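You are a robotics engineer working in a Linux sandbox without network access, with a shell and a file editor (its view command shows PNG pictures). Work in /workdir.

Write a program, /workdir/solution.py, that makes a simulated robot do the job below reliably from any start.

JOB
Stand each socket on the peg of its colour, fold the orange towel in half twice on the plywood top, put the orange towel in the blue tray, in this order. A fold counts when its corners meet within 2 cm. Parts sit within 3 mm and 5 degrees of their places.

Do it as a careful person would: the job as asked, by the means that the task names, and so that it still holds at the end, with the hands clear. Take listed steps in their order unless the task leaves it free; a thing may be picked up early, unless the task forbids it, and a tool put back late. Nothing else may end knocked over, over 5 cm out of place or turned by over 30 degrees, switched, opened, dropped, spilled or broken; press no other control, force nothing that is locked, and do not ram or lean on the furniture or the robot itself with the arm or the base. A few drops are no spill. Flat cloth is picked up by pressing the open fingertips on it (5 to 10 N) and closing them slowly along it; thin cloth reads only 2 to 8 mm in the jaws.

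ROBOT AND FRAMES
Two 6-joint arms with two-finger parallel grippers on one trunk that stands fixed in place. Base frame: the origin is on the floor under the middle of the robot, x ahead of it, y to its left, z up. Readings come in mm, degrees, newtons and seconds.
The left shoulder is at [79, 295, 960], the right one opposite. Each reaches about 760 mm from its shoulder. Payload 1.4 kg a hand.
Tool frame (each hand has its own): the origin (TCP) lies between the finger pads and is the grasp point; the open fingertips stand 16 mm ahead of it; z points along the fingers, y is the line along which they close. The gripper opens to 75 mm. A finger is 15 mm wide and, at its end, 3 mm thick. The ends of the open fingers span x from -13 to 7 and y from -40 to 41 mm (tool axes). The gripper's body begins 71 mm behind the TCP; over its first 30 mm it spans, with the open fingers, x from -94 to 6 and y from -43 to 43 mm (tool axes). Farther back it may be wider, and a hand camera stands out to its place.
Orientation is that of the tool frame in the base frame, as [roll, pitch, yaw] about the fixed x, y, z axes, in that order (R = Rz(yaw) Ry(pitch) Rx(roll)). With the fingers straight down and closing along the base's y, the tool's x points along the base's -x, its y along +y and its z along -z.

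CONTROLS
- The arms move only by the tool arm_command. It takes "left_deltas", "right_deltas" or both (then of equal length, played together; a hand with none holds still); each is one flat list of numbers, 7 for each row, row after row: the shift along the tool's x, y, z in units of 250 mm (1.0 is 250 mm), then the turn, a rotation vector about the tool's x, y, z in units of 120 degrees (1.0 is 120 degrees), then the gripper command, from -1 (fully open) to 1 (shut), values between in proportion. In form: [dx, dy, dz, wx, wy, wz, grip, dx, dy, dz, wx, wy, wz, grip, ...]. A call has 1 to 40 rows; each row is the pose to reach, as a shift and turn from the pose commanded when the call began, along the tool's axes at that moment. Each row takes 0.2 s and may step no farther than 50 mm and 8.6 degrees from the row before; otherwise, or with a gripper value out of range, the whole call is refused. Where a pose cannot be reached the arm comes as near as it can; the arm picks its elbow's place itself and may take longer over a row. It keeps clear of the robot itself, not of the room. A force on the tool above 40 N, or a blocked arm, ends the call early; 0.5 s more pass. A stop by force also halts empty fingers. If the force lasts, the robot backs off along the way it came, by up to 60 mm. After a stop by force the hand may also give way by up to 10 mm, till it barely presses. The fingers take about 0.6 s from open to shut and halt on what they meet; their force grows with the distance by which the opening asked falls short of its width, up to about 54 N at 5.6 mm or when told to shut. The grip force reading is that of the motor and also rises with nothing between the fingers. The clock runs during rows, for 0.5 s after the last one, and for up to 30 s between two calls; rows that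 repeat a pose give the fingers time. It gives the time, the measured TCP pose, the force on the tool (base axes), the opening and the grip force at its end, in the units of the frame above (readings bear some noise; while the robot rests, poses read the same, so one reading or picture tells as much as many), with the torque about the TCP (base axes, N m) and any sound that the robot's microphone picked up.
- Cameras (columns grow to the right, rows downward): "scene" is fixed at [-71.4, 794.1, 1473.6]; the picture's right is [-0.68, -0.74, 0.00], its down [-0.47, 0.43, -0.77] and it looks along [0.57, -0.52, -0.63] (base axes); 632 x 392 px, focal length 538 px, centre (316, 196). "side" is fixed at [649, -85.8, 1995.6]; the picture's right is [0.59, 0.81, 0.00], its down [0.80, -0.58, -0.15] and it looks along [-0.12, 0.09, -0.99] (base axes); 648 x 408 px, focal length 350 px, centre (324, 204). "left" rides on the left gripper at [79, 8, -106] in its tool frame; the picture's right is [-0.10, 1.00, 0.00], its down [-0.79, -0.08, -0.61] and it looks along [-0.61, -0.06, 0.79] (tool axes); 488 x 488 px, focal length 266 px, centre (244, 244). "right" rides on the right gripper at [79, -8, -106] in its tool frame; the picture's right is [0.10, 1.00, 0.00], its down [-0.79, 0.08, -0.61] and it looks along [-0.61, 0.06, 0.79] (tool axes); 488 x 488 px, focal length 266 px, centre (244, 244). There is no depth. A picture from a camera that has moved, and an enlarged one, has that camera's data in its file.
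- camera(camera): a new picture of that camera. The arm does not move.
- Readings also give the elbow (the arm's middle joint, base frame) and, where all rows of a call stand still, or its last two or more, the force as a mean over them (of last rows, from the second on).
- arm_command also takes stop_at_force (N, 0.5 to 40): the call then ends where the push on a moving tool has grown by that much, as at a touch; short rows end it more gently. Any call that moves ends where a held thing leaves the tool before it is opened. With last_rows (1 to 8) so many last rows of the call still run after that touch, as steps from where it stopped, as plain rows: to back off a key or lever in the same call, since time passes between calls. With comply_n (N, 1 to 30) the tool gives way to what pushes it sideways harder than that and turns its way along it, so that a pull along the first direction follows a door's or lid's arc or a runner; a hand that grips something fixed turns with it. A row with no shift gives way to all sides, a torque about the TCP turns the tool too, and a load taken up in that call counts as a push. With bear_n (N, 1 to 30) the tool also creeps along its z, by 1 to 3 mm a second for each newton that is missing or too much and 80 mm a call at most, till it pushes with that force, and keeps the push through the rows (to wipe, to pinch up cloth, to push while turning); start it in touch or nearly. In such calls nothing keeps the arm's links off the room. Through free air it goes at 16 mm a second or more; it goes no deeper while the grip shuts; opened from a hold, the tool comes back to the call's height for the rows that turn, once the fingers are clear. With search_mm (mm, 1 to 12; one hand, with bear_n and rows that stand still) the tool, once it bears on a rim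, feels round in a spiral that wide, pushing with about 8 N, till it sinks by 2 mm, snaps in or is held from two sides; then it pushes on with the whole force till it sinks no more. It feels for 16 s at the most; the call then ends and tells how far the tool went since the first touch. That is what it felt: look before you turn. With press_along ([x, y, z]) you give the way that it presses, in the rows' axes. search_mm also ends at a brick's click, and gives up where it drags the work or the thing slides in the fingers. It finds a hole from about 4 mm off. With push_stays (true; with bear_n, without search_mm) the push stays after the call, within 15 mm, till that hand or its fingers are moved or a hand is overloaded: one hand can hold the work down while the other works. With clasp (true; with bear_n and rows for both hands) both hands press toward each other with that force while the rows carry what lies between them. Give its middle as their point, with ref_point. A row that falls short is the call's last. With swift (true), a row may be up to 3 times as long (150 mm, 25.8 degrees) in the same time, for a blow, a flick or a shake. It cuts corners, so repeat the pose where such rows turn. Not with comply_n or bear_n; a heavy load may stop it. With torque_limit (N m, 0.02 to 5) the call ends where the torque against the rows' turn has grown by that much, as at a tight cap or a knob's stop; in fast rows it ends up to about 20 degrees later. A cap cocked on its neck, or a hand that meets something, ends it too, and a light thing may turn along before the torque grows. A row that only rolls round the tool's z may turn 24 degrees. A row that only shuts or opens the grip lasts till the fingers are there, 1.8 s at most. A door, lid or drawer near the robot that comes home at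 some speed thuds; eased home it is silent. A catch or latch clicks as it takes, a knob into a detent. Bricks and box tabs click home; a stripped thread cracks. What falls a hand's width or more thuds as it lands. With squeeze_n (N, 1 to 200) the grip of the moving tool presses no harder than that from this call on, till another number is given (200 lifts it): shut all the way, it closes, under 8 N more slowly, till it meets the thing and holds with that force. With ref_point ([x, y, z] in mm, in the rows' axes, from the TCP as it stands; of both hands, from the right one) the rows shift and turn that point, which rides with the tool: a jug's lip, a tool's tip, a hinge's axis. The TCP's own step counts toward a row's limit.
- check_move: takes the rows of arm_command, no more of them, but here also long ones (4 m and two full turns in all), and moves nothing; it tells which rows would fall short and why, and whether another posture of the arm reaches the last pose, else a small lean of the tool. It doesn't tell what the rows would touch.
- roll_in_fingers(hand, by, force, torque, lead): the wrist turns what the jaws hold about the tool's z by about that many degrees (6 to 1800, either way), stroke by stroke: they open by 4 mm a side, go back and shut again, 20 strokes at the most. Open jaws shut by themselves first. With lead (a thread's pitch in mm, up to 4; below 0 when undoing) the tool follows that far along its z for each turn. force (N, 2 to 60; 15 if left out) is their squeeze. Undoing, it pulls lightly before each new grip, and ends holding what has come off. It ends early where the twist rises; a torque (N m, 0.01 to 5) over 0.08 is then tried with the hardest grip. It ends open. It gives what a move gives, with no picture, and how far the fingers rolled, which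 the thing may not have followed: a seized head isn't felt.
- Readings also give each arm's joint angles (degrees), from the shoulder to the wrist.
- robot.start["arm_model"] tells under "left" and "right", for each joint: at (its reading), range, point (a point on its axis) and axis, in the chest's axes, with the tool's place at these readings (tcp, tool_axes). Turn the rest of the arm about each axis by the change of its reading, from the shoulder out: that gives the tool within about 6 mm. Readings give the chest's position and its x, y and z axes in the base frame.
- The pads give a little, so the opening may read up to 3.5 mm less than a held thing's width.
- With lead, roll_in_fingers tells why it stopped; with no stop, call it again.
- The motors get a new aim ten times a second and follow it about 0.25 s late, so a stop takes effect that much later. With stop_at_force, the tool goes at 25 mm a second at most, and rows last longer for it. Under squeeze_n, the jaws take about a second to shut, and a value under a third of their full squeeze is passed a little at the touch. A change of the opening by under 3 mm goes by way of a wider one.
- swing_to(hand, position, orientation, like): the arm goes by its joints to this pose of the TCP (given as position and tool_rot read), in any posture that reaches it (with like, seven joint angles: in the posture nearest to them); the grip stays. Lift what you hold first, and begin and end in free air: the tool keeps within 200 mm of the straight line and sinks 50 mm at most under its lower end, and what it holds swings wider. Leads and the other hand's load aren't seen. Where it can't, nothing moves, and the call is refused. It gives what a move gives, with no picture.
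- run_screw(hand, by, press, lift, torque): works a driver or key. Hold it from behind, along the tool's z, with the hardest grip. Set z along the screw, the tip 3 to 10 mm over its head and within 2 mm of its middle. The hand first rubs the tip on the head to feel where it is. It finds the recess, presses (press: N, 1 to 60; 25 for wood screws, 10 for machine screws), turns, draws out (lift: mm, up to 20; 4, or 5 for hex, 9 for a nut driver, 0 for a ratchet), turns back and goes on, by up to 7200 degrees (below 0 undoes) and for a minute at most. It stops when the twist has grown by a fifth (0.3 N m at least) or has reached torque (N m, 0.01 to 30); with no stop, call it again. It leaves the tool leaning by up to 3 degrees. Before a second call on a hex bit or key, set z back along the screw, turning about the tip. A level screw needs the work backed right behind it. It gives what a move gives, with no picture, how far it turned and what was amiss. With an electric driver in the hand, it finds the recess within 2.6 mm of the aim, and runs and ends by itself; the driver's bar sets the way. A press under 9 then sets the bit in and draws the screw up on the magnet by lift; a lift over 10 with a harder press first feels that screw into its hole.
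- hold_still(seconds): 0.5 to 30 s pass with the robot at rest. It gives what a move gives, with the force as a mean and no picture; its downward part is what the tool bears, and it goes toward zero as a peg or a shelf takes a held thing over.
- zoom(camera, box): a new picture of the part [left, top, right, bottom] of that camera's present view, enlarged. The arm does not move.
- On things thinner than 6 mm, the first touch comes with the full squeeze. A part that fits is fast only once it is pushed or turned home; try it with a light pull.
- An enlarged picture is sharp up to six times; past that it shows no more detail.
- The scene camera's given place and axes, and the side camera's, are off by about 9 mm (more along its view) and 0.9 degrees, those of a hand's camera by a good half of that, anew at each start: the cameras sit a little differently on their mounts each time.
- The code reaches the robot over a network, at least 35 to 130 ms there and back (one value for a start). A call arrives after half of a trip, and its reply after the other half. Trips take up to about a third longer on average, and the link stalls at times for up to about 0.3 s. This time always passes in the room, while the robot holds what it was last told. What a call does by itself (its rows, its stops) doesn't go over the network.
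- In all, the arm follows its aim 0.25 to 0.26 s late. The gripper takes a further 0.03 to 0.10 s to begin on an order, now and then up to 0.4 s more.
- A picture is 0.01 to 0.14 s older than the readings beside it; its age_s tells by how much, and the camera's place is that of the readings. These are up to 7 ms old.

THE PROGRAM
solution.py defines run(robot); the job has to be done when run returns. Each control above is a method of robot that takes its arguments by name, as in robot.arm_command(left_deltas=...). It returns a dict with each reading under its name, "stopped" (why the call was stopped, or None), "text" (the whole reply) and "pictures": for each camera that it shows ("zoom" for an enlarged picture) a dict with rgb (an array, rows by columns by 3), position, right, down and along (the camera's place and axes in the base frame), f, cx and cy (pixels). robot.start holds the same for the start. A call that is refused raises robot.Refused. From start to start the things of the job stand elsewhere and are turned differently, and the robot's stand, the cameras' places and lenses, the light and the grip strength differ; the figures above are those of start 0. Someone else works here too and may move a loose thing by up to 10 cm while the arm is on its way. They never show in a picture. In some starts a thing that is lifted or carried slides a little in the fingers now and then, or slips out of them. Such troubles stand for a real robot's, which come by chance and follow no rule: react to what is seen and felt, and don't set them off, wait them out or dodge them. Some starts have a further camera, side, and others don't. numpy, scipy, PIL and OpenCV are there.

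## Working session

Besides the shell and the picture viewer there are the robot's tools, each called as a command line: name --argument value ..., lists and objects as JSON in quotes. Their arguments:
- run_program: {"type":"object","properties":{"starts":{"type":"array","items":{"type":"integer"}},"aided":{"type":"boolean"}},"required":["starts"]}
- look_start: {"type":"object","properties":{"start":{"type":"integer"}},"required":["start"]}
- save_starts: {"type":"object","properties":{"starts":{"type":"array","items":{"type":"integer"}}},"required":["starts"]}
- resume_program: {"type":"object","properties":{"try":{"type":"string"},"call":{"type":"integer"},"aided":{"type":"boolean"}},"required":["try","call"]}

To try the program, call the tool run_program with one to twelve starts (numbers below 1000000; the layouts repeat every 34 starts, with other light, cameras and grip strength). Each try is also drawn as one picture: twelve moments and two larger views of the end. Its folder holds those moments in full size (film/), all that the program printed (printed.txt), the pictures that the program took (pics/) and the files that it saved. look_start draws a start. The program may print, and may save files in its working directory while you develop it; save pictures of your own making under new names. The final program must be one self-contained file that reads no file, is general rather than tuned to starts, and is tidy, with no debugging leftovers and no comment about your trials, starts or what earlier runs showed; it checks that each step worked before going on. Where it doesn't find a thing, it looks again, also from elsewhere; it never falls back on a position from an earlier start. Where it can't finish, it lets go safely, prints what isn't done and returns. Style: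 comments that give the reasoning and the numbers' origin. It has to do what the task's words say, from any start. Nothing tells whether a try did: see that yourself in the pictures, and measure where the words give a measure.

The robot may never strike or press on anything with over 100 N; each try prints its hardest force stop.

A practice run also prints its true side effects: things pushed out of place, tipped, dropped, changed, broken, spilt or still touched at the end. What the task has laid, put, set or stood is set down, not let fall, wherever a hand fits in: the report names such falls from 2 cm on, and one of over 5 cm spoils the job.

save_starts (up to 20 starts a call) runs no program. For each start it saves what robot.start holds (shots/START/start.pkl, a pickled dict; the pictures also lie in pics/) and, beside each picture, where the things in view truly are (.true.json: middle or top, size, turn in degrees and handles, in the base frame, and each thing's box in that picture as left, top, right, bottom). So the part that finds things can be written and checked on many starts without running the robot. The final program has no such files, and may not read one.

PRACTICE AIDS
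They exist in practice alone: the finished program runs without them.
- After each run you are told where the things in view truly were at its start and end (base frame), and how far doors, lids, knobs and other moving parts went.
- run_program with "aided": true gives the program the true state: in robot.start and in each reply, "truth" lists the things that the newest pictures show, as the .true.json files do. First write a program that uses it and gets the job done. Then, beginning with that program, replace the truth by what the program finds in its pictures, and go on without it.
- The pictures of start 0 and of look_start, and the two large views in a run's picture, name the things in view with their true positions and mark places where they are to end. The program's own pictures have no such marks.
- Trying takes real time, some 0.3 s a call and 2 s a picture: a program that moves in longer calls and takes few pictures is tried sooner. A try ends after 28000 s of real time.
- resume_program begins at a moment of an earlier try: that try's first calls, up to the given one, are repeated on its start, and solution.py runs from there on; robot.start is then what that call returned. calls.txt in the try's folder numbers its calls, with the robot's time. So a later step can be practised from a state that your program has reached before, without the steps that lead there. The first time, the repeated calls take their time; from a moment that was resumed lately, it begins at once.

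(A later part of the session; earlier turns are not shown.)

```bash
cd /workdir && cat src/d_towelview.py src/e_rig.py src/f_survey.py src/g_cloth.py
```

```text
# ---------------------------------------------------------------- towel, tray and fingers in pictures

def cloth_mask(view):
    """Under every light the towel's hue stays below 22 degrees and the wood's above 28."""
    hue, saturation, value = cv2.split(view.hsv)
    return (abs(hue - 15) < 10) & (saturation > .25) & (saturation * value > .13)


def wood_mask(view):
    hue, saturation, value = cv2.split(view.hsv)
    return (abs(hue - 40) < 15) & (saturation > .15) & (saturation * value > .04)


def tray_mask(view):
    hue, saturation, value = cv2.split(view.hsv)
    return (abs(hue - 211) < 13) & (saturation > .38) & (saturation * value > .08)


def largest_patch(mask):
    mask = cv2.morphologyEx(mask.astype(np.uint8), cv2.MORPH_OPEN, np.ones((3, 3)))
    outlines = cv2.findContours(mask, cv2.RETR_EXTERNAL, cv2.CHAIN_APPROX_NONE)[0]
    return max(outlines, key=cv2.contourArea)[:, 0].astype(float) if outlines else None


def footprint(views, mask_of, z):
    """The outline of the largest patch that the views show on the level z, and its area.

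    The views are laid out on a 2 mm grid that covers what the arms can reach.
    """
    cells = np.stack(np.meshgrid(np.arange(150., 900, 2), np.arange(-850., 850, 2), [z]), -1)[:, :, 0]
    covered = False
    for view in views:
        pixels = view.project(cells)
        covered = covered | view.shows(pixels) & (view.sample(mask_of(view).astype(np.float32), pixels) > .5)
    outline = largest_patch(covered)
    if outline is None:
        return None, 0
    return cells[tuple(outline.astype(int).T[::-1])], 4 * cv2.contourArea(outline.astype(np.float32))


def middle_of(points):
    return at_height(cv2.minAreaRect(points[:, :2].astype(np.float32))[0], TABLE)


def quadrangle(points):
    """The four points that span the largest area, counter-clockwise."""
    hull = cv2.convexHull(points[:, :2].astype(np.float32))[:, 0].astype(float)
    box = cv2.boxPoints(cv2.minAreaRect(hull.astype(np.float32))).astype(float)
    corners = sorted(box, key=lambda p: bearing(p - box.mean(0)))
    for k in list(range(4)) * 3:
        chord = corners[(k + 1) % 4] - corners[k - 1]
        corners[k] = hull[np.argmax(hull @ [chord[1], -chord[0]])]
    return np.array([at_height(corner, points[0, 2]) for corner in corners])


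CLOTH = np.array([.45, -.8, .35], np.float32)           # high on the towel, near zero on wood


def corner_pixels(view):
    """Corners of the flat towel: where two straight edges with wood outside meet squarely."""
    outline = largest_patch(cloth_mask(view))
    if outline is None:
        return []
    polygon = cv2.approxPolyDP(outline.astype(np.float32), 3, True)[:, 0]
    corners, wood, found = view.cast(polygon, TABLE + 1), wood_mask(view).astype(np.float32), []
    for k, corner in enumerate(corners):
        sides = corners[[(k + 1) % len(corners), k - 1]] - corner
        ways = unit(sides)
        if abs(ways[0] @ ways[1]) > .35 or length(sides).min() < 25:
            continue
        lines = []
        for side, way, inward in zip(sides, ways, ways[::-1]):
            points = corner + np.outer(np.linspace(5, min(70, length(side) - 3), 24), way)
            pixels, normals, good = view.edges(points, way, -inward, CLOTH, 5)
            good &= view.sample(wood, pixels + 3.5 * normals) > .5
            if good.sum() >= 14:
                dx, dy, x, y = cv2.fitLine(pixels[good].astype(np.float32), cv2.DIST_L1, 0, .01, .01).ravel()
                line = np.array([dy, -dx, dx * y - dy * x])
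                if (abs(pixels[good] @ line[:2] + line[2]) < .8).sum() >= 13:
                    lines.append(line)
        if len(lines) == 2:
            crossing = np.cross(*lines)
            found.append(crossing[:2] / crossing[2])
    return found


def corner_near(view, guess, outward, reach=50):
    """The towel's farthest point along `outward` within `reach` of `guess`, or None if
    that point is not backed by bare wood and so may be only where the view ends."""
    outline = largest_patch(cloth_mask(view))
    if outline is None:
        return None
    places = view.cast(outline, guess[2])
    places = places[length(places - guess) < reach]
    if len(places) < 30:
        return None
    corner = places[np.argmax(places @ outward)]
    around = view.project([corner + 7 * turn(angle * Z) @ outward for angle in range(-90, 91, 20)])
    bare = view.sample(wood_mask(view).astype(np.float32), around)
    return corner if bare.mean() > .75 and view.shows(view.project(corner)) else None


FINGERTIPS = np.array([[5.5, -39.3, 15.5], [5.5, 39.3, 15.5]])


def fingertip_pixels(view):
    """The two open fingertips as seen against the towel, or None."""
    place, axes = view.arm.true_pose(view.joints, view.way)
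    warmth, per_mm, found = view.rgb[..., 0] - view.rgb[..., 2], view.f / 145, []
    grid = np.stack(np.meshgrid(np.arange(-13, 13, .15), np.arange(-13, 16, .15)), -1)
    for guess in view.project(place + FINGERTIPS @ axes.T):
        pixels = guess + grid * per_mm
        patch = view.sample(warmth, pixels, cv2.INTER_CUBIC)
        behind = np.percentile(patch, 70)
        outline = largest_patch(patch < behind / 2)
        if behind < 35 or outline is None:
            return None
        top = outline[:, 1].min()
        tip = outline[outline[:, 1] < top + 8, 0]
        if top < 3 or outline[:, 1].max() < len(grid) - 2 or np.ptp(tip) > 45:
            return None
        found.append(pixels[int(top), int(round(tip.mean()))])
    return np.array(found)


# ---------------------------------------------------------------- moving and looking

def between(first, second, share):
    """The pose this share of the way from one pose to another."""
    return (first[0] + share * (second[0] - first[0]),
            turn(share * turn_vector(second[1] @ first[1].T)) @ first[1])


def steps_between(first, second, mm, degrees):
    return int(max(length(second[0] - first[0]) / mm,
                   length(turn_vector(second[1] @ first[1].T)) / degrees)) + 1


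def gentle(tracks):
    """The same joint tracks, {arm: rows}, slowed so that the soft arm is not left swinging:
    no more than 4.5 degrees a row in shoulder and elbow, and eased in and out."""
    strides = np.max([abs(np.diff(track, axis=0))[:, :3].max(1) for track in tracks.values()], 0)
    clock = np.r_[0, np.cumsum(np.maximum(strides / 4.5, 1))]
    times = np.linspace(0, clock[-1], int(clock[-1] + 1.9))
    times = np.sort(np.r_[times, np.array([1 / 3, clock[-1] - 1 / 3])[strides[[0, -1]] > 1.5]])
    return {arm: np.transpose([np.interp(times, clock, angles) for angles in np.transpose(track)])
            for arm, track in tracks.items()}


def as_deltas(origin, rows):
    """Rows of (place, axes, grip) in arm_command's form, from the commanded pose `origin`."""
    start, frame = origin[:2]
    return [float(value) for place, axes, grip in rows for value in
            (*frame.T @ (place - start) / 250, *turn_vector(frame.T @ axes) / 120, grip)]


def grip_for(opening):
    return float(np.clip(1 - 2 * opening / 75, -1, 1))


class Rig:
    """The robot, commanded in true poses."""

    def __init__(self, robot):
        self.robot = robot
        self.left, self.right = self.arms = [Arm(robot.start, name) for name in ("left", "right")]
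        self.fixed = [name for name in ("scene", "side") if name in robot.start["pictures"]]

    def send(self, aims, grips=None, **options):
        """Play lists of joint aims, {arm: aims}, of equal length. Gives why it stopped, or None."""
        poses = {arm: [arm.forward(arm.aim)] for arm in aims}
        for number, row in enumerate(zip(*aims.values())):
            ends = {arm: (poses[arm][-1], arm.forward(aim)[:2]) for arm, aim in zip(aims, row)}
            count = max(steps_between(*pair, 48, 8.2) for pair in ends.values())    # a row's limits
            for arm, pair in ends.items():
                arm.grip = grips[number] if grips else arm.grip
                poses[arm] += [(*between(*pair, (k + 1) / count), arm.grip) for k in range(count)]
        for first in range(0, len(poses[arm]) - 1, 40):
            deltas = {}
            for arm, chain in poses.items():
                origin, *rows = chain[first:first + 41]
                deltas[arm.name + "_deltas"] = as_deltas(origin, rows)
            reply = self.robot.arm_command(**deltas, **options)
            for arm in self.arms:
                arm.read(reply)
            if reply["stopped"]:
                break
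        for arm in self.arms:           # a stop resets the command of both arms
            arm.aim = arm.joints if reply["stopped"] else aims.get(arm, [arm.aim])[-1]
        return reply["stopped"]

    def follow(self, paths, step=35, free=True):
        """Move through lists of true poses, {arm: poses}, at `step` mm a row.

        Each joint's aim leads by its friction. After a move through `free` air, what is
        left over corrects that figure, and the next move starts from where the arm is.
        """
        tracks = {arm: [arm.joints - PLAY * arm.way] for arm in paths}
        last = {arm: arm.pose() for arm in paths}
        for row in zip(*paths.values()):
            count = max(steps_between(last[arm], pose, step, min(6.5, step / 2.5))
                        for arm, pose in zip(paths, row))
            for arm, pose in zip(paths, row):
                for k in range(count):          # the joints bridge what is out of reach on the way
                    place, axes = between(last[arm], pose, (k + 1) / count)
                    joints = arm.joints_for(place, axes, tracks[arm][-1])[0]
                    near = length(arm.true_pose(joints, 0)[0] - place) < 20
                    tracks[arm].append(joints if near else tracks[arm][-1])
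                if not near:
                    raise Trouble(f"the {arm.name} arm does not reach far enough")
                last[arm] = pose
        return self.play(gentle(tracks), free)

    def play(self, tracks, free):
        aims, before = {arm: [] for arm in tracks}, {arm: arm.way for arm in tracks}
        for arm, track in tracks.items():
            for earlier, joints in zip(track, track[1:]):
                arm.way = np.clip(arm.way + (joints - earlier) / .05, -1, 1)
                aims[arm].append(joints + (arm.friction + PLAY) * arm.way)
        stopped = self.send(aims)
        if free and not stopped:
            for arm, track in tracks.items():
                short = np.clip(track[-1] + PLAY * arm.way - arm.joints, -.6, .6)
                arm.friction = np.clip(arm.friction + .08 * short * (arm.way - before[arm]),
                                       .4 * FRICTION, 1.7 * FRICTION)
                off = arm.joints + arm.friction * arm.way - arm.aim
                arm.aim = arm.aim + off - np.clip(.35 * off, -.2, .2)   # that part is chance
        return stopped

    def move(self, arm, place, axes, step=35, free=True):
        return self.follow({arm: [(place, axes)]}, step, free)

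    def settle(self, arm, place, axes, within):
        """Bring the tool to `within` mm of a pose, ready to go straight down from it.

        Friction is only predictable in a joint that has just moved. So every joint steps
        back a little and runs up to its angle from the side that it will go on from.
        """
        goal = arm.joints_for(place, axes, arm.joints)[0]
        onward = arm.joints_for(place - 10 * Z, axes, goal)[0] - goal
        back = goal - np.where(onward < -.02, -1, 1) * [.3, .5, .5, .6, .5, .5]
        for _ in range(3):
            track = [arm.joints - PLAY * arm.way, back, back, (back + goal) / 2, goal]
            if self.play({arm: track}, True) or length((arm.pose()[0] - place) * [1, 1, .5]) < within:
                return

    def can_reach(self, arm, place, axes):
        """Whether the joints reach this pose and the robot's own body leaves room for it."""
        joints, reached = arm.joints_for(place, axes, margin=5)
        deltas = as_deltas(arm.forward(arm.aim), [(*arm.forward(joints)[:2], arm.grip)])
        return reached and "fall short" not in self.robot.check_move(**{arm.name + "_deltas": deltas})["text"]

    def press(self, arm, newtons):
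        """Bear down where the tool stands.

        A deeper aim would make the soft wrist skid. Instead each joint is aimed off by
        just the angle at which its spring gives its share of the force.
        """
        torque = -newtons * np.degrees(arm.forward(arm.joints)[2][2]) / 1000
        arm.way = np.clip(torque / STIFFNESS / arm.friction, -1, 1)
        aim = arm.joints + torque / STIFFNESS + arm.friction * arm.way
        self.send({arm: [(arm.aim + aim) / 2, aim, aim]})

    def open_to(self, openings, rows=3, **options):
        """Set the fingers, {arm: mm}, and leave the arms' aims as they are."""
        for arm, opening in openings.items():
            arm.grip = grip_for(opening)
        return self.send({arm: [arm.aim] * rows for arm in openings}, **options)

    def picture(self, arm, at, zoom):
        if at is None:
            return self.robot.camera(camera=arm.name)["pictures"][arm.name]
        whole = View(self.robot.start["pictures"][arm.name], arm)
        half = whole.size / 2 / zoom
        middle = np.clip(whole.project(at), half, whole.size - half)
        box = [int(round(edge)) for edge in (*middle - half, *middle + half)]
        return self.robot.zoom(camera=arm.name, box=box)["pictures"]["zoom"]

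    def look(self, arm, at=None, zoom=1):
        """A hand camera's view, enlarged round the point `at` if one is given. A camera
        that is not where the last reading put it is still swinging, so it looks again."""
        for _ in range(3):
            picture, (place, axes, _) = self.picture(arm, at, zoom), arm.forward(arm.joints)
            if length(place + axes @ arm.lens - picture["position"]) < 1.2:
                break
            note('swinging', length(place + axes @ arm.lens - picture["position"]))  #D
            arm.read(self.robot.hold_still(seconds=.7))
        return View(picture, arm)

    def rest_pose(self, arm):
        """High over the table's front, on the arm's own side, clear of everything."""
        return at_height(arm.base + 220 * X + 30 * arm.side * Y, TABLE + 235), hand_axes(0, 15)

    def rest(self, *arms):
        self.follow({arm: [self.rest_pose(arm)] for arm in arms})

    def view_pose(self, arm, target, distance, lean, swing=0, roll=0, above=24):
        """A pose that shows `target` so many degrees above the picture's middle, clear of
        the fingers. A hand that leans more reaches farther, so it leans as it must."""
        lens, lens_axes = arm.mount()
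        sight = lens_axes @ turn(above * X) @ Z
        for nearer in (1, .85, .7):
            for more in (0, 5, 10, -5, 15, -10, 20, 25, 30, 40):
                axes = hand_axes(bearing(target - arm.base) + swing, lean + more, roll)
                place = target - axes @ (lens + nearer * distance * sight)
                if place[0] > 200 and place[2] > TABLE + 85 and arm.reaches(place, axes):
                    return place, axes
        return self.rest_pose(arm)

    def look_at(self, arm, target, distance, lean, swing=0, roll=0, above=24, zoom=1):
        self.move(arm, *self.view_pose(arm, target, distance, lean, swing, roll, above))
        return self.look(arm, target if zoom > 1 else None, zoom)


# ---------------------------------------------------------------- calibration

# How large Arm.errors tend to be. The hand's 2 to 6 degrees arise in the wrist.
ERROR_SPREAD = np.array([.3, .3, .3, 2.5, 1.5, 3.5, 7, 4, 7, .35, .35, .35, 3])


def calibrate(arm, tips, sightings, rail=None):
    """Fit the arm's errors so that all its views agree on what lies on the table.

    `tips` is a view with its fingertip pixels, which tie the camera to the fingers.
    `sightings` are (view, {name: pixel}); a name is ("label", k) on the rail, or
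    (kind, k, z) for a point of unknown place at the height z. Gives the rail and the
    typical misfit in standard deviations.
    """
    casts = {}
    for view, seen in sightings:
        for name in seen:
            if name[0] != "label":
                casts.setdefault(name, []).append(view.cast(seen[name], name[2])[:2])
    x = np.r_[arm.errors, rail.pose if rail else np.zeros(3),
              np.ravel([np.median(points, 0) for points in casts.values()])]

    def unpack(v):
        arm.set_errors(v[:13])
        places = {name: at_height(xy, name[2]) for name, xy in zip(casts, v[16:].reshape(-1, 2))}
        return {**places, **{("label", k): p for k, p in enumerate(Rail(v[13:16]).labels)}}

    def misfit(view, seen, places, nudge=0):
        pose = arm.camera(view.joints + nudge, view.way)
        return (view.project([places[name] for name in seen], pose) - list(seen.values())).ravel()

    # Besides 0.5 px on each point, each view has about 0.12 degrees of chance in each joint.
    weights, places = [], unpack(x)
    for view, seen in sightings:
        chance = np.array([misfit(view, seen, places, .12 * e) - misfit(view, seen, places) for e in np.eye(6)])
        values, vectors = np.linalg.eigh(chance.T @ chance + .25 * np.eye(2 * len(seen)))
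        weights.append(vectors / np.sqrt(values) @ vectors.T)

    def residuals(v):
        places = unpack(v)
        return np.concatenate([w @ misfit(*s, places) for w, s in zip(weights, sightings)] + [
            (tips[0].project(FINGERTIPS, arm.mount()) - tips[1]).ravel() * 400 / tips[0].f])
    for scale in (100, 8, 4):           # ever less say for outliers, such as a point that was moved
        x = robust_fit(residuals, x, lambda v: v[:13] / ERROR_SPREAD / scale, scale, 3)
    return Rail(x[13:16]), np.percentile(abs(residuals(x)), 85)


# ---------------------------------------------------------------- first look round

def look_round(rig, arm):
    """Views of the table: first the fixed cameras', then this hand's as it sweeps it."""
    for name in rig.fixed:
        yield View(rig.robot.camera(camera=name)["pictures"][name])
    for reach in (480, 560, 380):
        for heading in (0, 35, -30):
            target = at_height(arm.base + reach * turn(-arm.side * heading * Z) @ X, TABLE)
            yield rig.look_at(arm, target, 400, 20)


def find_roughly(rig, arm, mask_of, area, name):
    """The middle of the patch that has about this area, to a few cm."""
    best = None, 0
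    for view in look_round(rig, arm):
        best = max(best, footprint([view], mask_of, TABLE), key=lambda patch: patch[1])
        if best[1] > .7 * area:
            break
    if best[1] < .2 * area:
        raise Trouble(f"the {name} is nowhere to be seen")
    return middle_of(best[0])


def see_fingertips(rig, arm, towel):
    """The fingertips against the towel. Two views must agree, as a sheen can look like one."""
    rig.open_to({arm: 75})
    seen = []
    for distance, swing in ((340, 0), (310, 15), (310, -15), (280, 30), (280, -30), (260, 0)):
        rig.move(arm, *rig.view_pose(arm, towel, distance, 10, swing, above=7))
        place, axes = arm.pose()
        view = rig.look(arm, place + axes @ FINGERTIPS.mean(0), 2)
        pixels = fingertip_pixels(view)
        if pixels is not None:
            if any(abs(pixels - view.centre - earlier).max() < 2.5 for earlier in seen):
                return view, pixels
            seen.append(pixels - view.centre)
    raise Trouble(f"the {arm.name} fingertips cannot be made out")


def name_corners(view, known):
    """The towel's corners in a view, named after the nearest of those seen so far."""
    seen = {}
    for pixel in corner_pixels(view):
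        place = view.cast(pixel, TABLE + 1.5)
        if not known or length(np.array(known) - place).min() > 120:
            known.append(place)
        seen["corner", int(length(np.array(known) - place).argmin()), TABLE + 1.5] = pixel
    return seen


def sight_towel(rig, arm, towel):
    """The towel's corners from many sides: sightings for `calibrate`, and no rail."""
    views = [rig.look_at(arm, towel, distance, lean, swing * arm.side, 0, 20)
             for distance, lean, swing in ((400, 20, -25), (420, 25, 30), (440, 0, 0))]
    near, known = towel + [-150, 170 * arm.side, 0], []         # about the nearest corner
    for distance, lean, roll in ((330, 0, 0), (220, 25, 0), (220, 0, -50), (210, 0, 70)):
        views.append(rig.look_at(arm, near, distance, lean, 0, roll * arm.side))
    return [(view, name_corners(view, known)) for view in views], None


def find_rail(rig, arm):
    for view in look_round(rig, arm):
        labels = find_labels(view)
        if labels:
            view = rig.look_at(arm, rail_from(view, labels).labels[3], 340, 15)
            labels = find_labels(view)
        if len(labels) >= 5:
            return rail_from(view, labels)
    raise Trouble("the peg rail is nowhere to be seen")


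def sight_rail(rig, arm):
    """The rail's labels from many sides: sightings for `calibrate`, and the rail roughly."""
    rail, sightings = find_rail(rig, arm), []
    for label, distance, lean, swing, roll, above in (
            (3, 340, 15, 0, 0, 24), (3, 270, 10, 0, 45, 24), (3, 270, 10, 0, -45, 24),
            (1, 210, 25, -25, 0, 24), (5, 210, 25, 25, 0, 24), (5, 330, 25, 25, 0, 12),
            (1, 330, 25, -25, 0, 12)):
        view = rig.look_at(arm, rail.labels[label], distance, lean, swing, roll, above)
        sightings.append((view, {("label", k): pixel for k, pixel in find_labels(view).items()}))
    return sightings, rail


def get_ready(rig, arm):
    """Calibrate an arm where it needs to be most exact: the left one on the rail, the right
    one on the towel. Gives the rail and the towel's middle."""
    for limit in 1.2, 2, 4:             # a sound fit is off by under one standard deviation
        arm.set_errors(np.zeros(13))
        towel = find_roughly(rig, arm, cloth_mask, TOWEL_AREA, "towel")
        tips = see_fingertips(rig, arm, towel)
        sightings, rail = sight_rail(rig, arm) if arm is rig.left else sight_towel(rig, arm, towel)
        sightings = [(view, seen) for view, seen in sightings if seen]
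        rail, misfit = calibrate(arm, tips, sightings, rail)
        note('rail' if arm is rig.left else 'cal', [len(s[1]) for s in sightings], arm.errors, misfit)  #D
        if len(sightings) >= 4 and misfit < limit:
            return rail, towel
    raise Trouble(f"the {arm.name} hand's pictures do not agree with each other")


# ---------------------------------------------------------------- handling cloth

def touch_down(rig, arm, tip, axes, opening):
    """Bring the open fingertips straight down to `tip`. Tells whether they got there, for
    an arm stops short without a word where it would come too near the other one."""
    place, axes = tip_pose(arm, tip, axes)
    arm.grip = grip_for(opening)
    rig.move(arm, place + 24 * Z, axes, 25)
    rig.settle(arm, place + 22 * Z, axes, 2.5)
    rig.move(arm, place - Z, axes, 6, False)
    note('  at', arm.pose()[0] - place)  #D
    return length(arm.pose()[0] - place) < 12


def pinch(rig, arm, tip, axes, opening, newtons, drift=(0, 0, 0)):
    """Press the open fingertips down round `tip` and shut them slowly, raising a pleat, while
    the hand moves by `drift`. Gives the thickness of what they hold."""
    if not touch_down(rig, arm, at_height(tip, TABLE), axes, opening):
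        return 0
    sideways = np.linalg.solve(arm.forward(arm.joints)[2], np.r_[drift, 0, 0, 0]) / opening
    for _ in range(4):                  # a pleat that gives way ends the call and the push with it
        rig.press(arm, newtons)
        note('  touch', tip_of(arm) - at_height(tip, TABLE), arm.pose()[1][2, 1] * 57, arm.force)  #D
        openings = [*np.arange(arm.width - 3.2, 0, -3.2), 0, 0]
        aims = [arm.aim + sideways * (arm.width - mm) for mm in openings]
        if not rig.send({arm: aims}, grips=[grip_for(mm) for mm in openings]):
            break
    note('  pinch', arm.name, arm.width, tip_of(arm) - at_height(tip, TABLE))  #D
    return arm.width


def scoop(rig, arm, edge, inward, tilt):
    """Slide one finger under a folded edge, which bulges, and shut the other onto it.

    That takes all layers flat, where a pleat would shift them. Gives their thickness.
    """
    along = np.cross(inward, Z)
    axes, opening = turn(tilt * along) @ hand_axes(bearing(along), 0), 50
    tip = at_height(edge - 12 * inward, TABLE) + (opening / 2 + 2) * axes[:, 1]
    arm.grip = grip_for(opening)
    rig.move(arm, *tip_pose(arm, tip + 70 * Z, axes))
    if not touch_down(rig, arm, tip, axes, opening):
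        return 0
    rig.press(arm, 2)                   # to feel the table; a finger that went on pressing would jam
    place, axes = arm.pose()
    note('scoop0', tilt, np.degrees(np.arcsin(axes[2, :2])), tip_of(arm) - tip, arm.force)  #D
    rig.follow({arm: [(place - Z + reach * inward, axes) for reach in (0, 36)]}, 5, False)
    note('scoop1', tip_of(arm) - tip, arm.force); rig.look(arm, tip_of(arm), 1.5)  #D
    openings = np.linspace(opening, 0, 9)[[*range(1, 9), 8, 8]]
    rig.send({arm: [arm.aim] * len(openings)}, grips=[grip_for(mm) for mm in openings])
    rig.open_to({arm: 0}, 2)
    note('  pinch', arm.name, arm.width, tip_of(arm) - tip); rig.look(arm, tip_of(arm), 1.5)  #D
    return arm.width
```

```bash
cd /workdir && cat src/h_sockets.py dev/dbg.py
```

```text
# ---------------------------------------------------------------- setting the sockets

GRIP_HEIGHT = 33        # of the TCP over a socket's foot: the pads then cover its upper half
# Where to look for loose sockets, from the rail's middle, and from how far: first in front
# of it, then round about, then more closely.
SURVEY = ((-115, -80, 330), (-115, 160, 330), (-220, 40, 330), (-130, 320, 330), (-130, -240, 330),
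          (0, 130, 300), (0, -110, 300), (-50, 0, 230), (-140, 110, 230), (-140, -60, 230))
CARRY = 47              # a carried socket clears the loose ones, and falls no farther if it slips
# The hand's parts that dip when it leans (tool frame): the body's edges and the camera.
HAND = np.array([[-94, y, z] for y in (-60, -20, 20, 60) for z in (-71, -115)] + [[95, 0, -106]])
# Leans before and after standing a socket up, with its top away from the hand (1) or toward it.
SWINGS = ((1, (-27, 42)), (-1, (38, -31)))
UPRIGHT, FALLEN, FLIPPED = range(3)


def anchor(view, rail):
    """Correct a view's camera by the labels that it shows. Gives their number."""
    labels = {k: label_middle(view, rail.labels[k], rail.axes)
              for k in np.flatnonzero(view.shows(view.project(rail.labels)))}
    labels = {k: pixel for k, pixel in labels.items() if pixel is not None}
    if labels:
        def pose(v):
            place, axes = view.arm.camera(view.joints + v[:6], view.way)
            return place + v[6:], axes

        def misfit(v):
            return (view.project(rail.labels[list(labels)], pose(v)) - list(labels.values())).ravel()
        fit = np.zeros(9)
        for scale in (5, .6):
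            fit = robust_fit(misfit, fit, lambda v: v / np.repeat([.15, .7], [6, 3]), scale, 3)
        view.place, view.axes = pose(fit)
    return len(labels)


class Sockets:
    """Takes the sockets from the table to their pegs."""

    def __init__(self, rig, arm, rail):
        self.rig, self.arm, self.rail = rig, arm, rail
        self.loose = {}                 # colour index: the point of the table under the socket
        self.posture, self.seated = {}, set()
        self.doubted = []               # (index, posture, point) that a close look did not bear out

    def missing(self):
        return [index for index in range(len(COLOURS)) if index not in self.seated]

    def doubt(self, index):
        self.doubted.append((index, self.posture[index], self.loose[index]))

    def finds(self, view, middle):
        """What may be missing sockets in a view: colour index, posture, point and score."""
        for posture in UPRIGHT, FLIPPED:
            seated = self.rail.pegs[list(self.seated)]
            for index, (foot, score) in standing_sockets(view, middle, (160, 190), seated, posture == FLIPPED).items():
                raised = view.cast(view.project(foot + HEIGHT * Z), RAIL_TOP + HEIGHT) - HEIGHT * Z
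                # From afar an upright socket can pass for a flipped one, so that is a last resort.
                yield (index, posture, raised if self.rail.covers(raised) else foot,
                       score * (.29 if posture == FLIPPED else 1))
        for index in self.missing():
            foot, axis, score = lying_socket(view, index, middle, 180, self.rail)
            if score > .3:
                yield index, FALLEN, foot + HEIGHT / 2 * axis - RADIUS[index] * Z, score

    def survey(self, wanted):
        """Find the loose sockets anew, looking farther afield until the wanted one shows."""
        self.loose, self.posture, scores = {}, {}, dict.fromkeys(self.missing(), 0)
        for number, (x, y, distance) in enumerate(SURVEY):
            middle = self.rail.spot(x, y)
            view = self.rig.look_at(self.arm, middle, distance, 10, above=18)
            for index, posture, spot, score in self.finds(view, middle):
                score *= .25 ** sum(other[:2] == (index, posture) and length(spot - other[2]) < 15
                                    for other in self.doubted)
                if score > scores.get(index, np.inf):
                    self.loose[index], self.posture[index], scores[index] = spot, posture, score
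            if number and scores[wanted] >= .3:
                break
        note('survey', number, {k: p for k, p in self.posture.items() if p}, {k: (int(length((p - tsock(k))[:2])), round(float(scores[k]), 1)) for k, p in self.loose.items()})  #D

    def grasp_axes(self, index, attempt):
        """A hand direction that suits the socket and its peg and keeps off the neighbours.

        A lean of 25 degrees lets the camera see under the held socket and reaches far pegs.
        Each attempt prefers another side, in case the light hid the socket's edges.
        """
        arm, foot, peg = self.arm, self.loose[index], self.rail.pegs[index]

        def crowding(axes):
            fingers = foot + np.outer([1, -1], axes[:, 1]) * (RADIUS[index] + 10)
            return -min([12] + [length((fingers - other)[:, :2]).min() - RADIUS[k]
                                for k, other in self.loose.items() if k != index])
        for lean in (25, 30, 18, 35, 10, 2, 40, -6):
            if arm.reaches(peg + GRIP_HEIGHT * Z, hand_axes(bearing(peg - arm.base), lean)):
                options = [hand_axes(bearing(foot - arm.base) + swing, lean)
                           for swing in np.roll((0, 20, -20, 40, -40), -(attempt % 3))]
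                for axes in sorted(options, key=crowding)[:2]:
                    if self.rig.can_reach(arm, foot + (GRIP_HEIGHT - 5) * Z - 8 * X, axes):
                        return axes
        raise Trouble(f"the {COLOURS[index]} socket is out of reach")

    def pick(self, index, attempt):
        """Grasp a standing socket. Gives its foot and axis in the tool's frame, or None."""
        rig, arm, guess = self.rig, self.arm, self.loose[index]
        axes = self.grasp_axes(index, attempt)
        arm.grip = grip_for(2 * RADIUS[index] + 14)
        rig.move(arm, guess + 76 * Z, axes)
        view = rig.look(arm, guess + 22 * Z, 2)
        found = standing_sockets(view, guess, (18, 18))
        if index not in found:
            return None
        foot, _, agree = fit_socket(view, index, found[index][0], Z, [3, 3, .5, .5, .5, .01])
        if agree < .4:
            return None
        self.loose[index] = foot
        place = foot + GRIP_HEIGHT * Z + 1.5 * axes[:, 0]
        rig.settle(arm, place + 28 * Z, axes, 2.2)
        rig.move(arm, place, axes, 9)
        rig.open_to({arm: 0}, 2)
        place, axes = arm.pose()
        note(COLOURS[index], 'held', arm.width, axes.T @ (foot + GRIP_HEIGHT * Z - place), round(agree, 2))  #D
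        return (axes.T @ (foot - place) * [1, 0, 1], axes.T @ Z) if self.holds(index) else None

    def holds(self, index):
        return abs(self.arm.width - 2 * RADIUS[index] + 1) < 4

    def see_held(self, index, hold):
        """Measure the held socket against the rail, both in one picture.

        Gives the socket in the tool's frame, and how far it is from sitting on its peg.
        """
        (place, axes), peg = self.arm.pose(), self.rail.pegs[index]
        view = self.rig.look(self.arm, peg + 14 * Z, 2)
        foot, axis = place + axes @ hold[0], axes @ hold[1]
        best = fit_socket(view, index, foot, axis, [3, 2, 3, 3, 3, .01])
        if best[2] < .65:               # it has slid or swung between the pads
            for swing in (0, -10, 10, -20, 20, -30, 30):
                swung = turn(swing * axes[:, 1])
                for slide in (0, 3, 6, 9, 12, -3):
                    fit = fit_socket(view, index, place + swung @ (foot - place) - slide * Z,
                                     swung @ axis, [3, 2, 3, 6, 6, .01])
                    best = max(best, fit, key=lambda f: f[2])
        if best[2] > .45:
            foot, axis, _ = best
        in_view = view.axes.T @ (foot - view.place)
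        labels = anchor(view, self.rail)
        over = view.place + view.axes @ in_view - peg
        note('  hover', axes.T @ (foot - place) - hold[0], axis[:2] * 57, round(best[2], 2), labels, over)  #D
        return (axes.T @ (foot - place), axes.T @ axis), over

    def set_down(self, index, hold):
        """Carry the held socket to its peg and lower it. Tells whether it went all the way."""
        rig, arm, peg = self.rig, self.arm, self.rail.pegs[index]
        start, axes = arm.pose()
        x, y, _ = (start - self.rail.pegs[3]) @ self.rail.axes
        path = [(start + 12 * Z, axes), (start + CARRY * Z, axes)]
        axes = turn((bearing(peg - arm.base) - heading_of(axes)) * Z) @ axes
        place = at_height(peg, PEG_TOP + 7) - axes @ hold[0]
        # Seated sockets stand higher, so pass in front of them and come in squarely.
        way = [self.rail.spot(-60, y)] * int(x > -60) + [self.rail.spot(-60, PEG_Y[index]), place]
        rig.follow({arm: path + [(at_height(spot, start[2] + CARRY), axes) for spot in way] + [(place, axes)]}, 20)
        for _ in range(6):
            if not self.holds(index):
                break
            rig.settle(arm, place, axes, 2)
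            hold, over = self.see_held(index, hold)
            place, axes = arm.pose()
            seat = place + axes @ hold[0] - over
            tilt = np.degrees(np.cross(axes @ hold[1], Z))
            axes = turn(tilt * (length(tilt) > 2)) @ axes
            place = seat + (PEG_TOP + 7 - RAIL_TOP) * Z - axes @ hold[0]
            if length(tilt) > 5 or length(over[:2]) > 6:
                continue
            if length(tilt) > 2 or length(over[:2]) > .9:
                rig.settle(arm, place, axes, 1.2)
            # A socket that meets the peg's top skids forward, so err a little on the near side.
            rig.move(arm, seat - axes @ hold[0] - [.3, 0, 2], axes, 4, False)
            short = (arm.pose()[0] + axes @ hold[0] - seat)[2]
            note('  down', arm.pose()[0] + axes @ hold[0] - seat, arm.force)  #D
            if short < 4:
                return True
            rig.move(arm, place + 3 * Z, axes, 8)
        return False

    def let_go(self, index):
        """Open just enough to clear the socket, as its neighbours are close, and rise."""
        place, axes = self.arm.pose()
        self.rig.open_to({self.arm: 2 * RADIUS[index] + 6}, 2)
        self.rig.move(self.arm, at_height(place, max(place[2], TABLE + 92)), axes, 15)

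    def put_back(self, index, hold):
        place, axes = self.arm.pose()
        goal = self.loose[index] - axes @ hold[0]
        way = place, self.rail.spot(-60, PEG_Y[index]), goal
        self.rig.follow({self.arm: [(at_height(spot, goal[2] + CARRY), axes) for spot in way]}, 20)
        self.rig.move(self.arm, goal - Z, axes, 8, False)

    def is_seated(self, index, view):
        anchor(view, self.rail)
        peg = self.rail.pegs[index]
        foot, axis, agree = fit_socket(view, index, peg, Z, [3, 3, .5, 2, 2, .01])
        note('  seat', foot - peg, round(agree, 2), tsock(index) - [*TRAIL[:2], 0] - PEG_Y[index] * Y)  #D
        return agree > .5 and length(foot - peg) < 3.5 and axis[2] > np.cos(np.radians(5))

    def has_room(self, index, place, axes):
        """Whether the hand can take this low pose without touching the rail or a socket."""
        hand = place + HAND @ axes.T
        hand = hand[hand[:, 2] < RAIL_TOP + HEIGHT + 15]
        others = [*self.rail.pegs, *(spot for k, spot in self.loose.items() if k != index)]
        return (all((length((hand - other)[:, :2]) > 45).all() for other in others)
                and ((hand - self.rail.pegs[3]) @ self.rail.axes[:, 0] < 0).all()     # the leaflet is behind
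                and self.arm.reaches(place + CARRY * Z, axes, 1)
                and self.rig.can_reach(self.arm, place, axes))

    def free_place(self, index, heading, leans):
        """A bare spot in front of the rail, and a heading at which the hand can lean so there."""
        spots = [self.rail.spot(x, y) for x in (-110, -140, -170) for y in range(-100, 161, 40)]
        spots = [spot for spot in spots if all(length(spot - other) > 60 or k == index
                                               for k, other in self.loose.items())]
        options = [(spot, way) for spot in spots for way in range(-90, 91, 15)]
        for spot, way in sorted(options, key=lambda o: length(o[0] - self.loose[index]) + abs(o[1] - heading)):
            if all(self.has_room(index, spot + 20 * Z, hand_axes(way, lean)) for lean in leans):
                return spot, way
        raise Trouble(f"there is no room to stand the {COLOURS[index]} socket up")

    def shift(self, index, first, second):
        """Grasp a socket in one pose of the hand and let go of it in another."""
        rig, arm = self.rig, self.arm

        def above(place, axes):
            return tip_pose(arm, place + 85 * Z, hand_axes(heading_of(axes), 5))
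        arm.grip = grip_for(2 * RADIUS[index] + 18)
        rig.follow({arm: [above(*first), (first[0] + CARRY * Z, first[1])]})
        rig.settle(arm, first[0] + 40 * Z, first[1], 2.5)
        rig.move(arm, *first, 9, False)
        rig.open_to({arm: 0}, 2)
        note('  fallen held', arm.width, arm.pose()[0] - first[0], arm.force)  #D
        # By way of the mean heading, since the wrist cannot turn round through the back.
        halfway = (first[0] + second[0]) / 2, hand_axes((heading_of(first[1]) + heading_of(second[1])) / 2, 5)
        try:
            if arm.width > RADIUS[index]:
                rig.follow({arm: [(place + CARRY * Z, axes) for place, axes in (first, halfway, second)]}, 25)
            if arm.width > RADIUS[index]:
                rig.move(arm, *second, 6, False)
                note('  fallen put', arm.width, arm.pose()[0] - second[0], arm.force)  #D
        finally:
            rig.open_to({arm: 2 * RADIUS[index] + 12}, 4)
            place, axes = arm.pose()
            rig.follow({arm: [(place + 20 * Z - 15 * axes[:, 2], axes), (place + CARRY * Z, axes),
                              above(place, axes)]}, 15)

    def swing(self, index, grasp, end, axis, lean):
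        """Grasp a socket, swing the hand to `lean`, and set it down on the rim of that `end`."""
        place, axes = grasp
        spot, heading = self.free_place(index, heading_of(axes), [lean])
        swing = hand_axes(heading, lean) @ axes.T
        rim = RADIUS[index] * length((swing @ axis)[:2])
        note('  swing', lean, spot, heading)  #D
        self.shift(index, grasp, (spot + (rim - 1 + swing[2] @ (place - end)) * Z, swing @ axes))

    def stand_up(self, index):
        """Put a fallen socket back on its foot.

        The gripper's body and the camera leave the hand a swing of only 69 degrees over the
        table. That does: from 21 degrees a socket rocks onto its foot, as it topples at 30.
        Where there is no room for the swing, or on the rail, whose labels confuse the view of
        it, the socket is laid somewhere else instead.
        """
        spot = self.loose[index]
        view = self.rig.look_at(self.arm, spot + 12 * Z, 230, -5, zoom=2)
        foot, axis, score = lying_socket(view, index, spot, 45, self.rail)
        note('fallen', index, score, foot, axis, tsock(index) + 19 * Z)  #D
        if score < .25:
            return self.doubt(index)
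        # Beside the rail a finger has no room, so it is made to roll the socket off as it shuts.
        for side in np.outer([1, -1], np.cross(axis, Z)):
            foot = foot - 5 * side * self.rail.covers(foot + 24 * axis + (RADIUS[index] + 12) * side)

        def grasp(sense, lean):         # the fingers reach 7 mm past the widest part
            axes = hand_axes(bearing(sense * axis), lean)
            return foot + 24 * axis + 9 * axes[:, 2] / axes[2, 2], axes
        for sense, leans in SWINGS:
            if foot[2] < RAIL_TOP + 8 and self.has_room(index, *grasp(sense, leans[0])):
                return self.swing(index, grasp(sense, leans[0]), foot, axis, leans[1])
        for lean in 5, 25, -10:
            for sense, leans in SWINGS:
                place, axes = grasp(sense, lean)
                if self.has_room(index, place, axes):
                    spot, heading = self.free_place(index, bearing(sense * axis), leans)
                    note('  shift', leans, spot, heading)  #D
                    height = place[2] - foot[2] + RADIUS[index]
                    return self.shift(index, (place, axes), (spot + height * Z, hand_axes(heading, lean)))
        raise Trouble(f"the hand has no room at the fallen {COLOURS[index]} socket")

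    def tip_over(self, index):
        """Lay a socket that stands on its head on its side, from where it can be stood up."""
        spot = self.loose[index]
        view = self.rig.look_at(self.arm, spot + 20 * Z, 200, 15, zoom=2)
        found = standing_sockets(view, spot, (25, 25), flipped=True)
        if index not in found or index in standing_sockets(view, spot, (25, 25)):
            return self.doubt(index)
        head = found[index][0]
        note('flipped', index, head - tsock(index))  #D
        for heading in sorted(range(-90, 91, 15), key=abs):
            for before, after in (38, -22), (-20, 40):
                grasp = head + 28 * Z, hand_axes(heading, before)
                if self.has_room(index, *grasp):
                    return self.swing(index, grasp, head, Z, after)
        raise Trouble(f"the hand has no room at the flipped {COLOURS[index]} socket")

    def bring(self, index, attempt):
        """Take an upright socket to its peg. Tells whether it is then seen to sit there."""
        peg = self.rail.pegs[index]
        if length(self.loose[index] - peg) < 12 and self.is_seated(index, self.look_at_peg(index)):
            return True
        hold, placed = self.pick(index, attempt), False
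        try:
            placed = hold and self.set_down(index, hold)
        finally:
            if not hold:
                self.doubt(index)
            elif not placed and self.holds(index):
                self.put_back(index, hold)
            self.let_go(index)
        return (length(self.arm.pose()[0] - peg) < 100
                and self.is_seated(index, self.rig.look(self.arm, peg + 14 * Z, 2)))

    def seat(self, index, may_turn):
        """Work at one socket, looking afresh after each step, until it sits on its peg."""
        for attempt in range(6 if may_turn else 3):
            if attempt or index not in self.loose:
                self.survey(index)
            posture = self.posture.get(index)
            if posture == UPRIGHT:
                if self.bring(index, attempt):
                    self.seated.add(index)
                    del self.loose[index]
                    return
            elif posture == FALLEN and may_turn:
                self.stand_up(index)
            elif posture == FLIPPED and may_turn:
                self.tip_over(index)
            else:
                return

    def look_at_peg(self, index):
        return self.rig.look_at(self.arm, self.rail.pegs[index] + 14 * Z, 220, 15, zoom=1.5)

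    def check(self):
        """Look along the rail and note anew which sockets are on their pegs."""
        self.seated = set()
        for index in (1, 4, 6, 0, 2, 3, 5):
            if index not in self.seated:
                view = self.look_at_peg(index)
                self.seated |= {k for k in self.missing() if abs(k - index) < 2 and self.is_seated(k, view)}
        note('check', self.seated)  #D

    def run(self):
        for sweep in range(4):
            for index in self.missing():        # smallest first, as on the leaflet
                try:
                    self.seat(index, sweep > 0)     # fallen ones wait until the table is clear
                except Trouble as trouble:
                    print(trouble)
            self.check()
            if not self.missing():
                return
        raise Trouble("not on their pegs: " + ", ".join(COLOURS[index] for index in self.missing()))


import pickle
LOG=[]; CALLS=[]
class Spy:
    def __init__(s,robot): s.r=robot; s.start=robot.start; s.Refused=robot.Refused; s.last=robot.start; s.n=0; s.tr={}; s.note(robot.start)
    def note(s,r):
        for t in r.get('truth') or []: s.tr[t['name']]=t
    def __getattr__(s,k):
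        def f(**kw):
            r=getattr(s.r,k)(**kw); s.n+=1; s.note(r)
            if 't' in r: s.last=r
            CALLS.append((s.n,k,kw,{a:b for a,b in r.items() if a not in('pictures','truth')}))
            if r.get('stopped'): print('  [%d %s]'%(s.n,r['stopped'][11:].replace('; the commanded pose is now the measured one','')))
            return r
        return f
_vi=View.__init__
def _init(self,picture,arm=None):
    _vi(self,picture,arm)
    if not any(picture is p for p in SPY.start['pictures'].values()):
        LOG.append(dict(n=SPY.n,picture=picture,place=self.place,axes=self.axes,arm=arm and arm.name,joints=arm and arm.joints.copy(),way=arm and arm.way.copy(),errors=arm and arm.errors.copy(),width=arm and arm.width,pose=arm and arm.pose(),truth=dict(SPY.tr)))
View.__init__=_init
np.set_printoptions(precision=1,suppress=True,linewidth=200)
def spy(robot):
    global SPY
    SPY=Spy(robot); return SPY
def dump(): pickle.dump((SPY.start,LOG),open('log.pkl','wb')); pickle.dump(CALLS,open('calls.pkl','wb'))
def snap(at,half=120,cam='scene'):
    v=View(SPY.start['pictures'][cam]); u=v.project(np.array(at,float)); h=half*v.f/length(v.place-at)
    hh=np.array([h*1.6,h]); u=np.clip(u,hh,v.size-hh)
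    View(SPY.zoom(camera=cam,box=[int(x) for x in (*(u-hh),*(u+hh))])['pictures']['zoom'])
def own():
    SPY.hold_still(seconds=0.5); t=SPY.tr['orange towel']; return np.array(t['own_corners'])
def tw(tag):
    c=own(); t=SPY.tr['orange towel']; print(SPY.n,tag,c.astype(int).tolist(),t.get('lies_open'),t.get('top_z'),{k:v for k,v in t.items() if k not in('name','centre','corners','own_corners','lies_open','top_z','box')}); return c
def note(*a): print(SPY.n,*[round(float(x),2) if isinstance(x,(float,np.floating)) else x for x in a])
def tsock(k):
    t=SPY.tr.get(COLOURS[k]+' banded socket'); return np.array(t['centre'])-19*Z if t else np.zeros(3)
_spy=spy
def spy(robot):
    global TRAIL
    s=_spy(robot); t=s.tr.get('plywood top'); TRAIL=np.array([t['top'][0]-26,t['top'][1]+342,0]) if t else np.zeros(3)
    return s
def tw(tag):
    if 'orange towel' in SPY.tr: c=own(); print(SPY.n,tag,c.astype(int).tolist(),SPY.tr['orange towel'].get('top_z'))
def gaps(tag,pairs):
    if 'orange towel' in SPY.tr:
        c=own(); t=SPY.tr['orange towel']; print(SPY.n,'GAP',tag,*[(c[a]-c[b]).astype(int) for a,b in pairs],c[3].astype(int),t.get('lies_open'),t.get('top_z'))
def ttray():
    t=SPY.tr.get('blue tray'); return (np.array(t.get('top') or t['centre']),t['yaw']) if t else (np.zeros(3),0)
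def quiet():
    import sys,builtins
    f=open('out.txt','w'); p=builtins.print
    globals()['print']=lambda *a,**k:p(*a,file=f,flush=True,**k)
def layout():
    return int(np.argmin(length(np.array([[354, 391, 580, -20], [438, 337, 630, 30], [388, 375, 630, 30], [325, 280, 530, -20], [489, 423, 630, 30], [442, 241, 580, -20], [476, 207, 630, -70], [367, 231, 580, -120], [468, 206, 580, -20], [365, 467, 530, 80], [400, 396, 580, -20], [264, 437, 480, 30], [371, 387, 580, -20], [316, 132, 530, -120], [444, 333, 580, -70], [375, 100, 580, -70], [403, 542, 530, -20], [473, 525, 580, 30], [429, 282, 530, 30], [301, 406, 480, -20], [276, 151, 480, -20], [457, 336, 580, 30], [360, 418, 530, -70], [321, 343, 530, 30], [402, 138, 580, -70], [402, 518, 480, 30], [466, 400, 580, -70], [468, 282, 630, -70], [432, 196, 580, -120], [321, 479, 480, -20], [518, 356, 630, -70], [445, 84, 580, -120], [349, 224, 530, -20], [352, 437, 580, 30]])-[*SPY.tr['orange banded socket']['centre'][:2],*SPY.tr['plywood top']['top'][:2]])))
def lay_down(S,index,heading,flip):
    # practice only: put a socket on its side
    rig,arm=S.rig,S.arm; foot=S.loose[index]; a,b=(-20,40) if flip else (38,-22)
    for h in sorted(range(-90,91,15),key=abs):
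        if S.has_room(index,foot+28*Z,hand_axes(h,a)):
            spot,h2=S.free_place(index,heading,[b]); A,B=hand_axes(h,a),hand_axes(h2,b)
            S.shift_fallen(index,(foot+28*Z,A),(spot+(RADIUS[index]*.87+1)*Z+B@A.T@(28*Z),B)); return
    note('cannot lay',index)
```

```bash
cd /workdir && ls runs/021_start151 && cat runs/021_start151/printed.txt | head && tail -3 runs/021_start151/calls.txt | cut -c1-300; cat dev/ed.py; sed -n '/towel/,$p' runs/021_start158/out.txt | cut -c1-220
```

```text
calls.pkl
calls.txt
film
film.png
log.pkl
out.txt
pics
printed.txt
solution.py
346 497.9 s camera
347 498.9 s arm_command
348 502.9 s arm_command
def sub(f,*pairs):
    f=f if '/' in f else '/workdir/src/'+f
    s=open(f).read()
    for a,b in zip(pairs[::2],pairs[1::2]):
        assert s.count(a)==1,(s.count(a),a)
        s=s.replace(a,b)
    open(f,'w').write(s)
164 towel [368. 312. 368. 312.]
169   at [-1.4 -0.3  1.4]
170   touch [-2.5 -0.3  0.5] -0.22 [ 1.2 -2.4  8.3]
171   pinch left 2.2 [2.6 1.1 0.5]
175   at [-0.2  0.1  1.9]
176   touch [-0.6 -0.3  1.8] 0.32 [0.2 0.3 6.7]
177   pinch right 2.2 [3.3 0.2 1.7]
181   far right 2.2 [1.6 1.  0. ]
182   far left 2.2 [-1.2  2.1  0. ]
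183   laid [ 1.9 -1.7 10.2] [-1.8 -1.3  8.7]
184 laid [[401, 102, 754], [387, -259, 745], [455, -269, 736], [451, 104, 736]] 761.0
188 swinging 1.24
193 GAP fold1 [ 1 -1  1] [-5 -1  4] [451 104 736] 0.51 746.0
195 towel [376. 158. 368. 156.]
197   corner [ 1.  -3.8  0. ]
200   at [-2.4  0.7  2.5]
201   touch [-2.5  0.3  2.5] 3.87 [0.4 0.3 9.4]
  [202 row 12 (right hand): the held thing left the tool]
203   touch [-4.4  1.4  2.1] 4.36 [ 2.7  1.4 11.1]
204   pinch right 3.5 [-4.5  1.4  2.1]
206   w 3.3
207 lifted [[454, 84, 737], [417, -207, 856], [418, -227, 837], [454, 85, 736]] 856.0
208   left behind 0.0
210   far right 3.3 [  1.2 -11.6   0. ]
211   laid [ 0.7  1.5 14.8]
212 laid [[454, 84, 737], [426, 35, 785], [416, 21, 785], [454, 85, 736]] 785.0
217 GAP fold2 [ 0 -1  1] [-13  13   1] [-17  -7   6] [454  85 736] 0.25 765.0
219 towel [180. 168. 195. 146.]
225 tray [ -5.   -3.9 -15. ] [260.8 269.5   0. ] -0.04
227 towel [178. 166. 191. 148.]
228 GAP end [ 0 -1  1] [-13  13   1] [-17  -7   6] [454  85 736] 0.25 765.0
228 inside [372.5 197.8 225.6 408.7]
228 room 60.49
232   at [-0.4  0.9  2.2]
233 scoop0 64 [-0.1 64. ] [-0.8  1.4  2.2] [-0.3  0.2  3.8]
234 scoop1 [-0.4 36.6  2.2] [-0.6 -1.   1.2]
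237   pinch right 3.1 [-3.  38.  -1.6]
239 GAP pinched [1 0 1] [-12  14   1] [-14  -6   6] [453  93 736] 0.24 767.0
243 GAP rim [1 2 2] [-9 12  0] [-11  -1  16] [ 552 -311  736] 0.2 817.0
244   w 2.9
251 tray [ -4.4  -3.7 -15. ] [260.9 270.    0. ] -0.16
253 towel [190. 164. 183. 157.]
254 GAP end [0 1 2] [-11  12   3] [-14  -6   6] [ 535 -389  740] 0.26 759.0
254 inside [-49.9 -29.8 -37.7 -49.5]
256 towel [189. 164. 187. 154.]
The job is done.
```

```bash
cd /workdir && sed -n '/towel/,$p' runs/021_start151/out.txt | cut -c1-220; grep -n "^  \[" runs/021_start151/out.txt | cut -c1-250
```

```text
238 towel [367. 310. 364. 312.]
243   at [-0.9 -0.1  1.7]
244   touch [-2.5 -0.7  0.6] -0.28 [-0.1  0.1  7.9]
245   pinch left 2.2 [-0.2  0.6  0.5]
249   at [-0.3  0.  -0.2]
250   touch [-1.2  0.4 -0.7] 0.4 [-1.7 -0.8  9. ]
251   pinch right 2.2 [ 4.4  1.9 -0.6]
255   far right 2.2 [-4.2 -6.6  0. ]
256   far left 2.2 [  3.3 -11.1   0. ]
257   laid [-1.8  1.   9.3] [-0.5 -0.8  7.7]
258 laid [[452, 96, 751], [432, -264, 750], [498, -276, 736], [503, 98, 736]] 759.0
265 GAP fold1 [ 3 -3  1] [-4  0  3] [503  98 736] 0.5 747.0
267 towel [370. 156. 368. 156.]
269   corner [ 0.1 -2.   0. ]
272   at [-1.3  0.4  2.8]
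273   touch [-1.6 -0.8  2.4] 3.94 [0.1 1.  8.6]
274   pinch right 2.2 [-3.2 -3.7  0.8]
276   w 2.2
277 lifted [[504, 83, 738], [465, -234, 814], [495, -283, 736], [502, 89, 736]] 834.0
278   left behind 1.0
282 GAP missed [ 3 -6  2] [-29  -5   1] [496  58 736] 0.51 766.0
286 towel [376. 146. 362. 158.]
288   corner [ 1.1 -3.3  0. ]
291   at [-2.1  1.5  1.1]
292   touch [-2.9  1.4  0.1] 4.34 [-1.4  0.1  8. ]
293   pinch right 4.2 [-3.6 11.4 -0.2]
295   w 3.8
296 lifted [[498, 42, 738], [462, -242, 816], [483, -254, 825], [496, 49, 736]] 863.0
297   left behind 0.0
299   far right 3.8 [1.7 0.2 0. ]
300   laid [ 1.1  0.7 13.2]
301 laid [[498, 42, 738], [460, -5, 747], [484, -15, 757], [496, 49, 736]] 792.0
306 GAP fold2 [ 2 -7  2] [-26 -25  40] [ -1 -17  32] [495  71 736] 0.25 777.0
308 towel [178. 168. 172. 164.]
314 tray [ -3.5  -1.  -15. ] [260.7 266.3   0. ] 0.38
316 towel [176. 166. 174. 162.]
317 GAP end [ 2 -7  2] [-26 -25  40] [ -1 -17  32] [495  71 736] 0.25 777.0
317 inside [405.3 229.3 223.1 397.1]
317 room 72.59
322   at [-0.9  1.  -0.2]
323 scoop0 64 [ 0.2 64.2] [-1.6  1.7 -0.3] [0.1 0.2 2.8]
324 scoop1 [ 0.5 35.6  0.1] [ 0.7 -1.2  2.3]
327   pinch right 3.5 [-3.9 38.6 -4.5]
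329 GAP pinched [ 3 -7  2] [-26 -25  39] [ -1 -17  32] [495  78 736] 0.24 776.0
333 GAP rim [  4 -10   6] [-13  24   0] [8 5 2] [ 555 -301  736] 0.22 817.0
334   w 3.5
341 tray [ -3.  -1. -15.] [258. 268.   0.] 1.0
343 towel [192. 164. 190. 156.]
344 GAP end [  4 -10   2] [-13  24   0] [8 6 8] [ 552 -379  740] 0.27 760.0
344 inside [-30. -46. -40. -38.]
346 towel [192. 164. 188. 158.]
The job is done.
2:  [15 row 9 (left hand): the force on the tool passed its limit at 40 N (the readings are from after the stop)]
5:  [40 row 11 (left hand): the force on the tool passed its limit at 40 N (the readings are from after the stop)]
```

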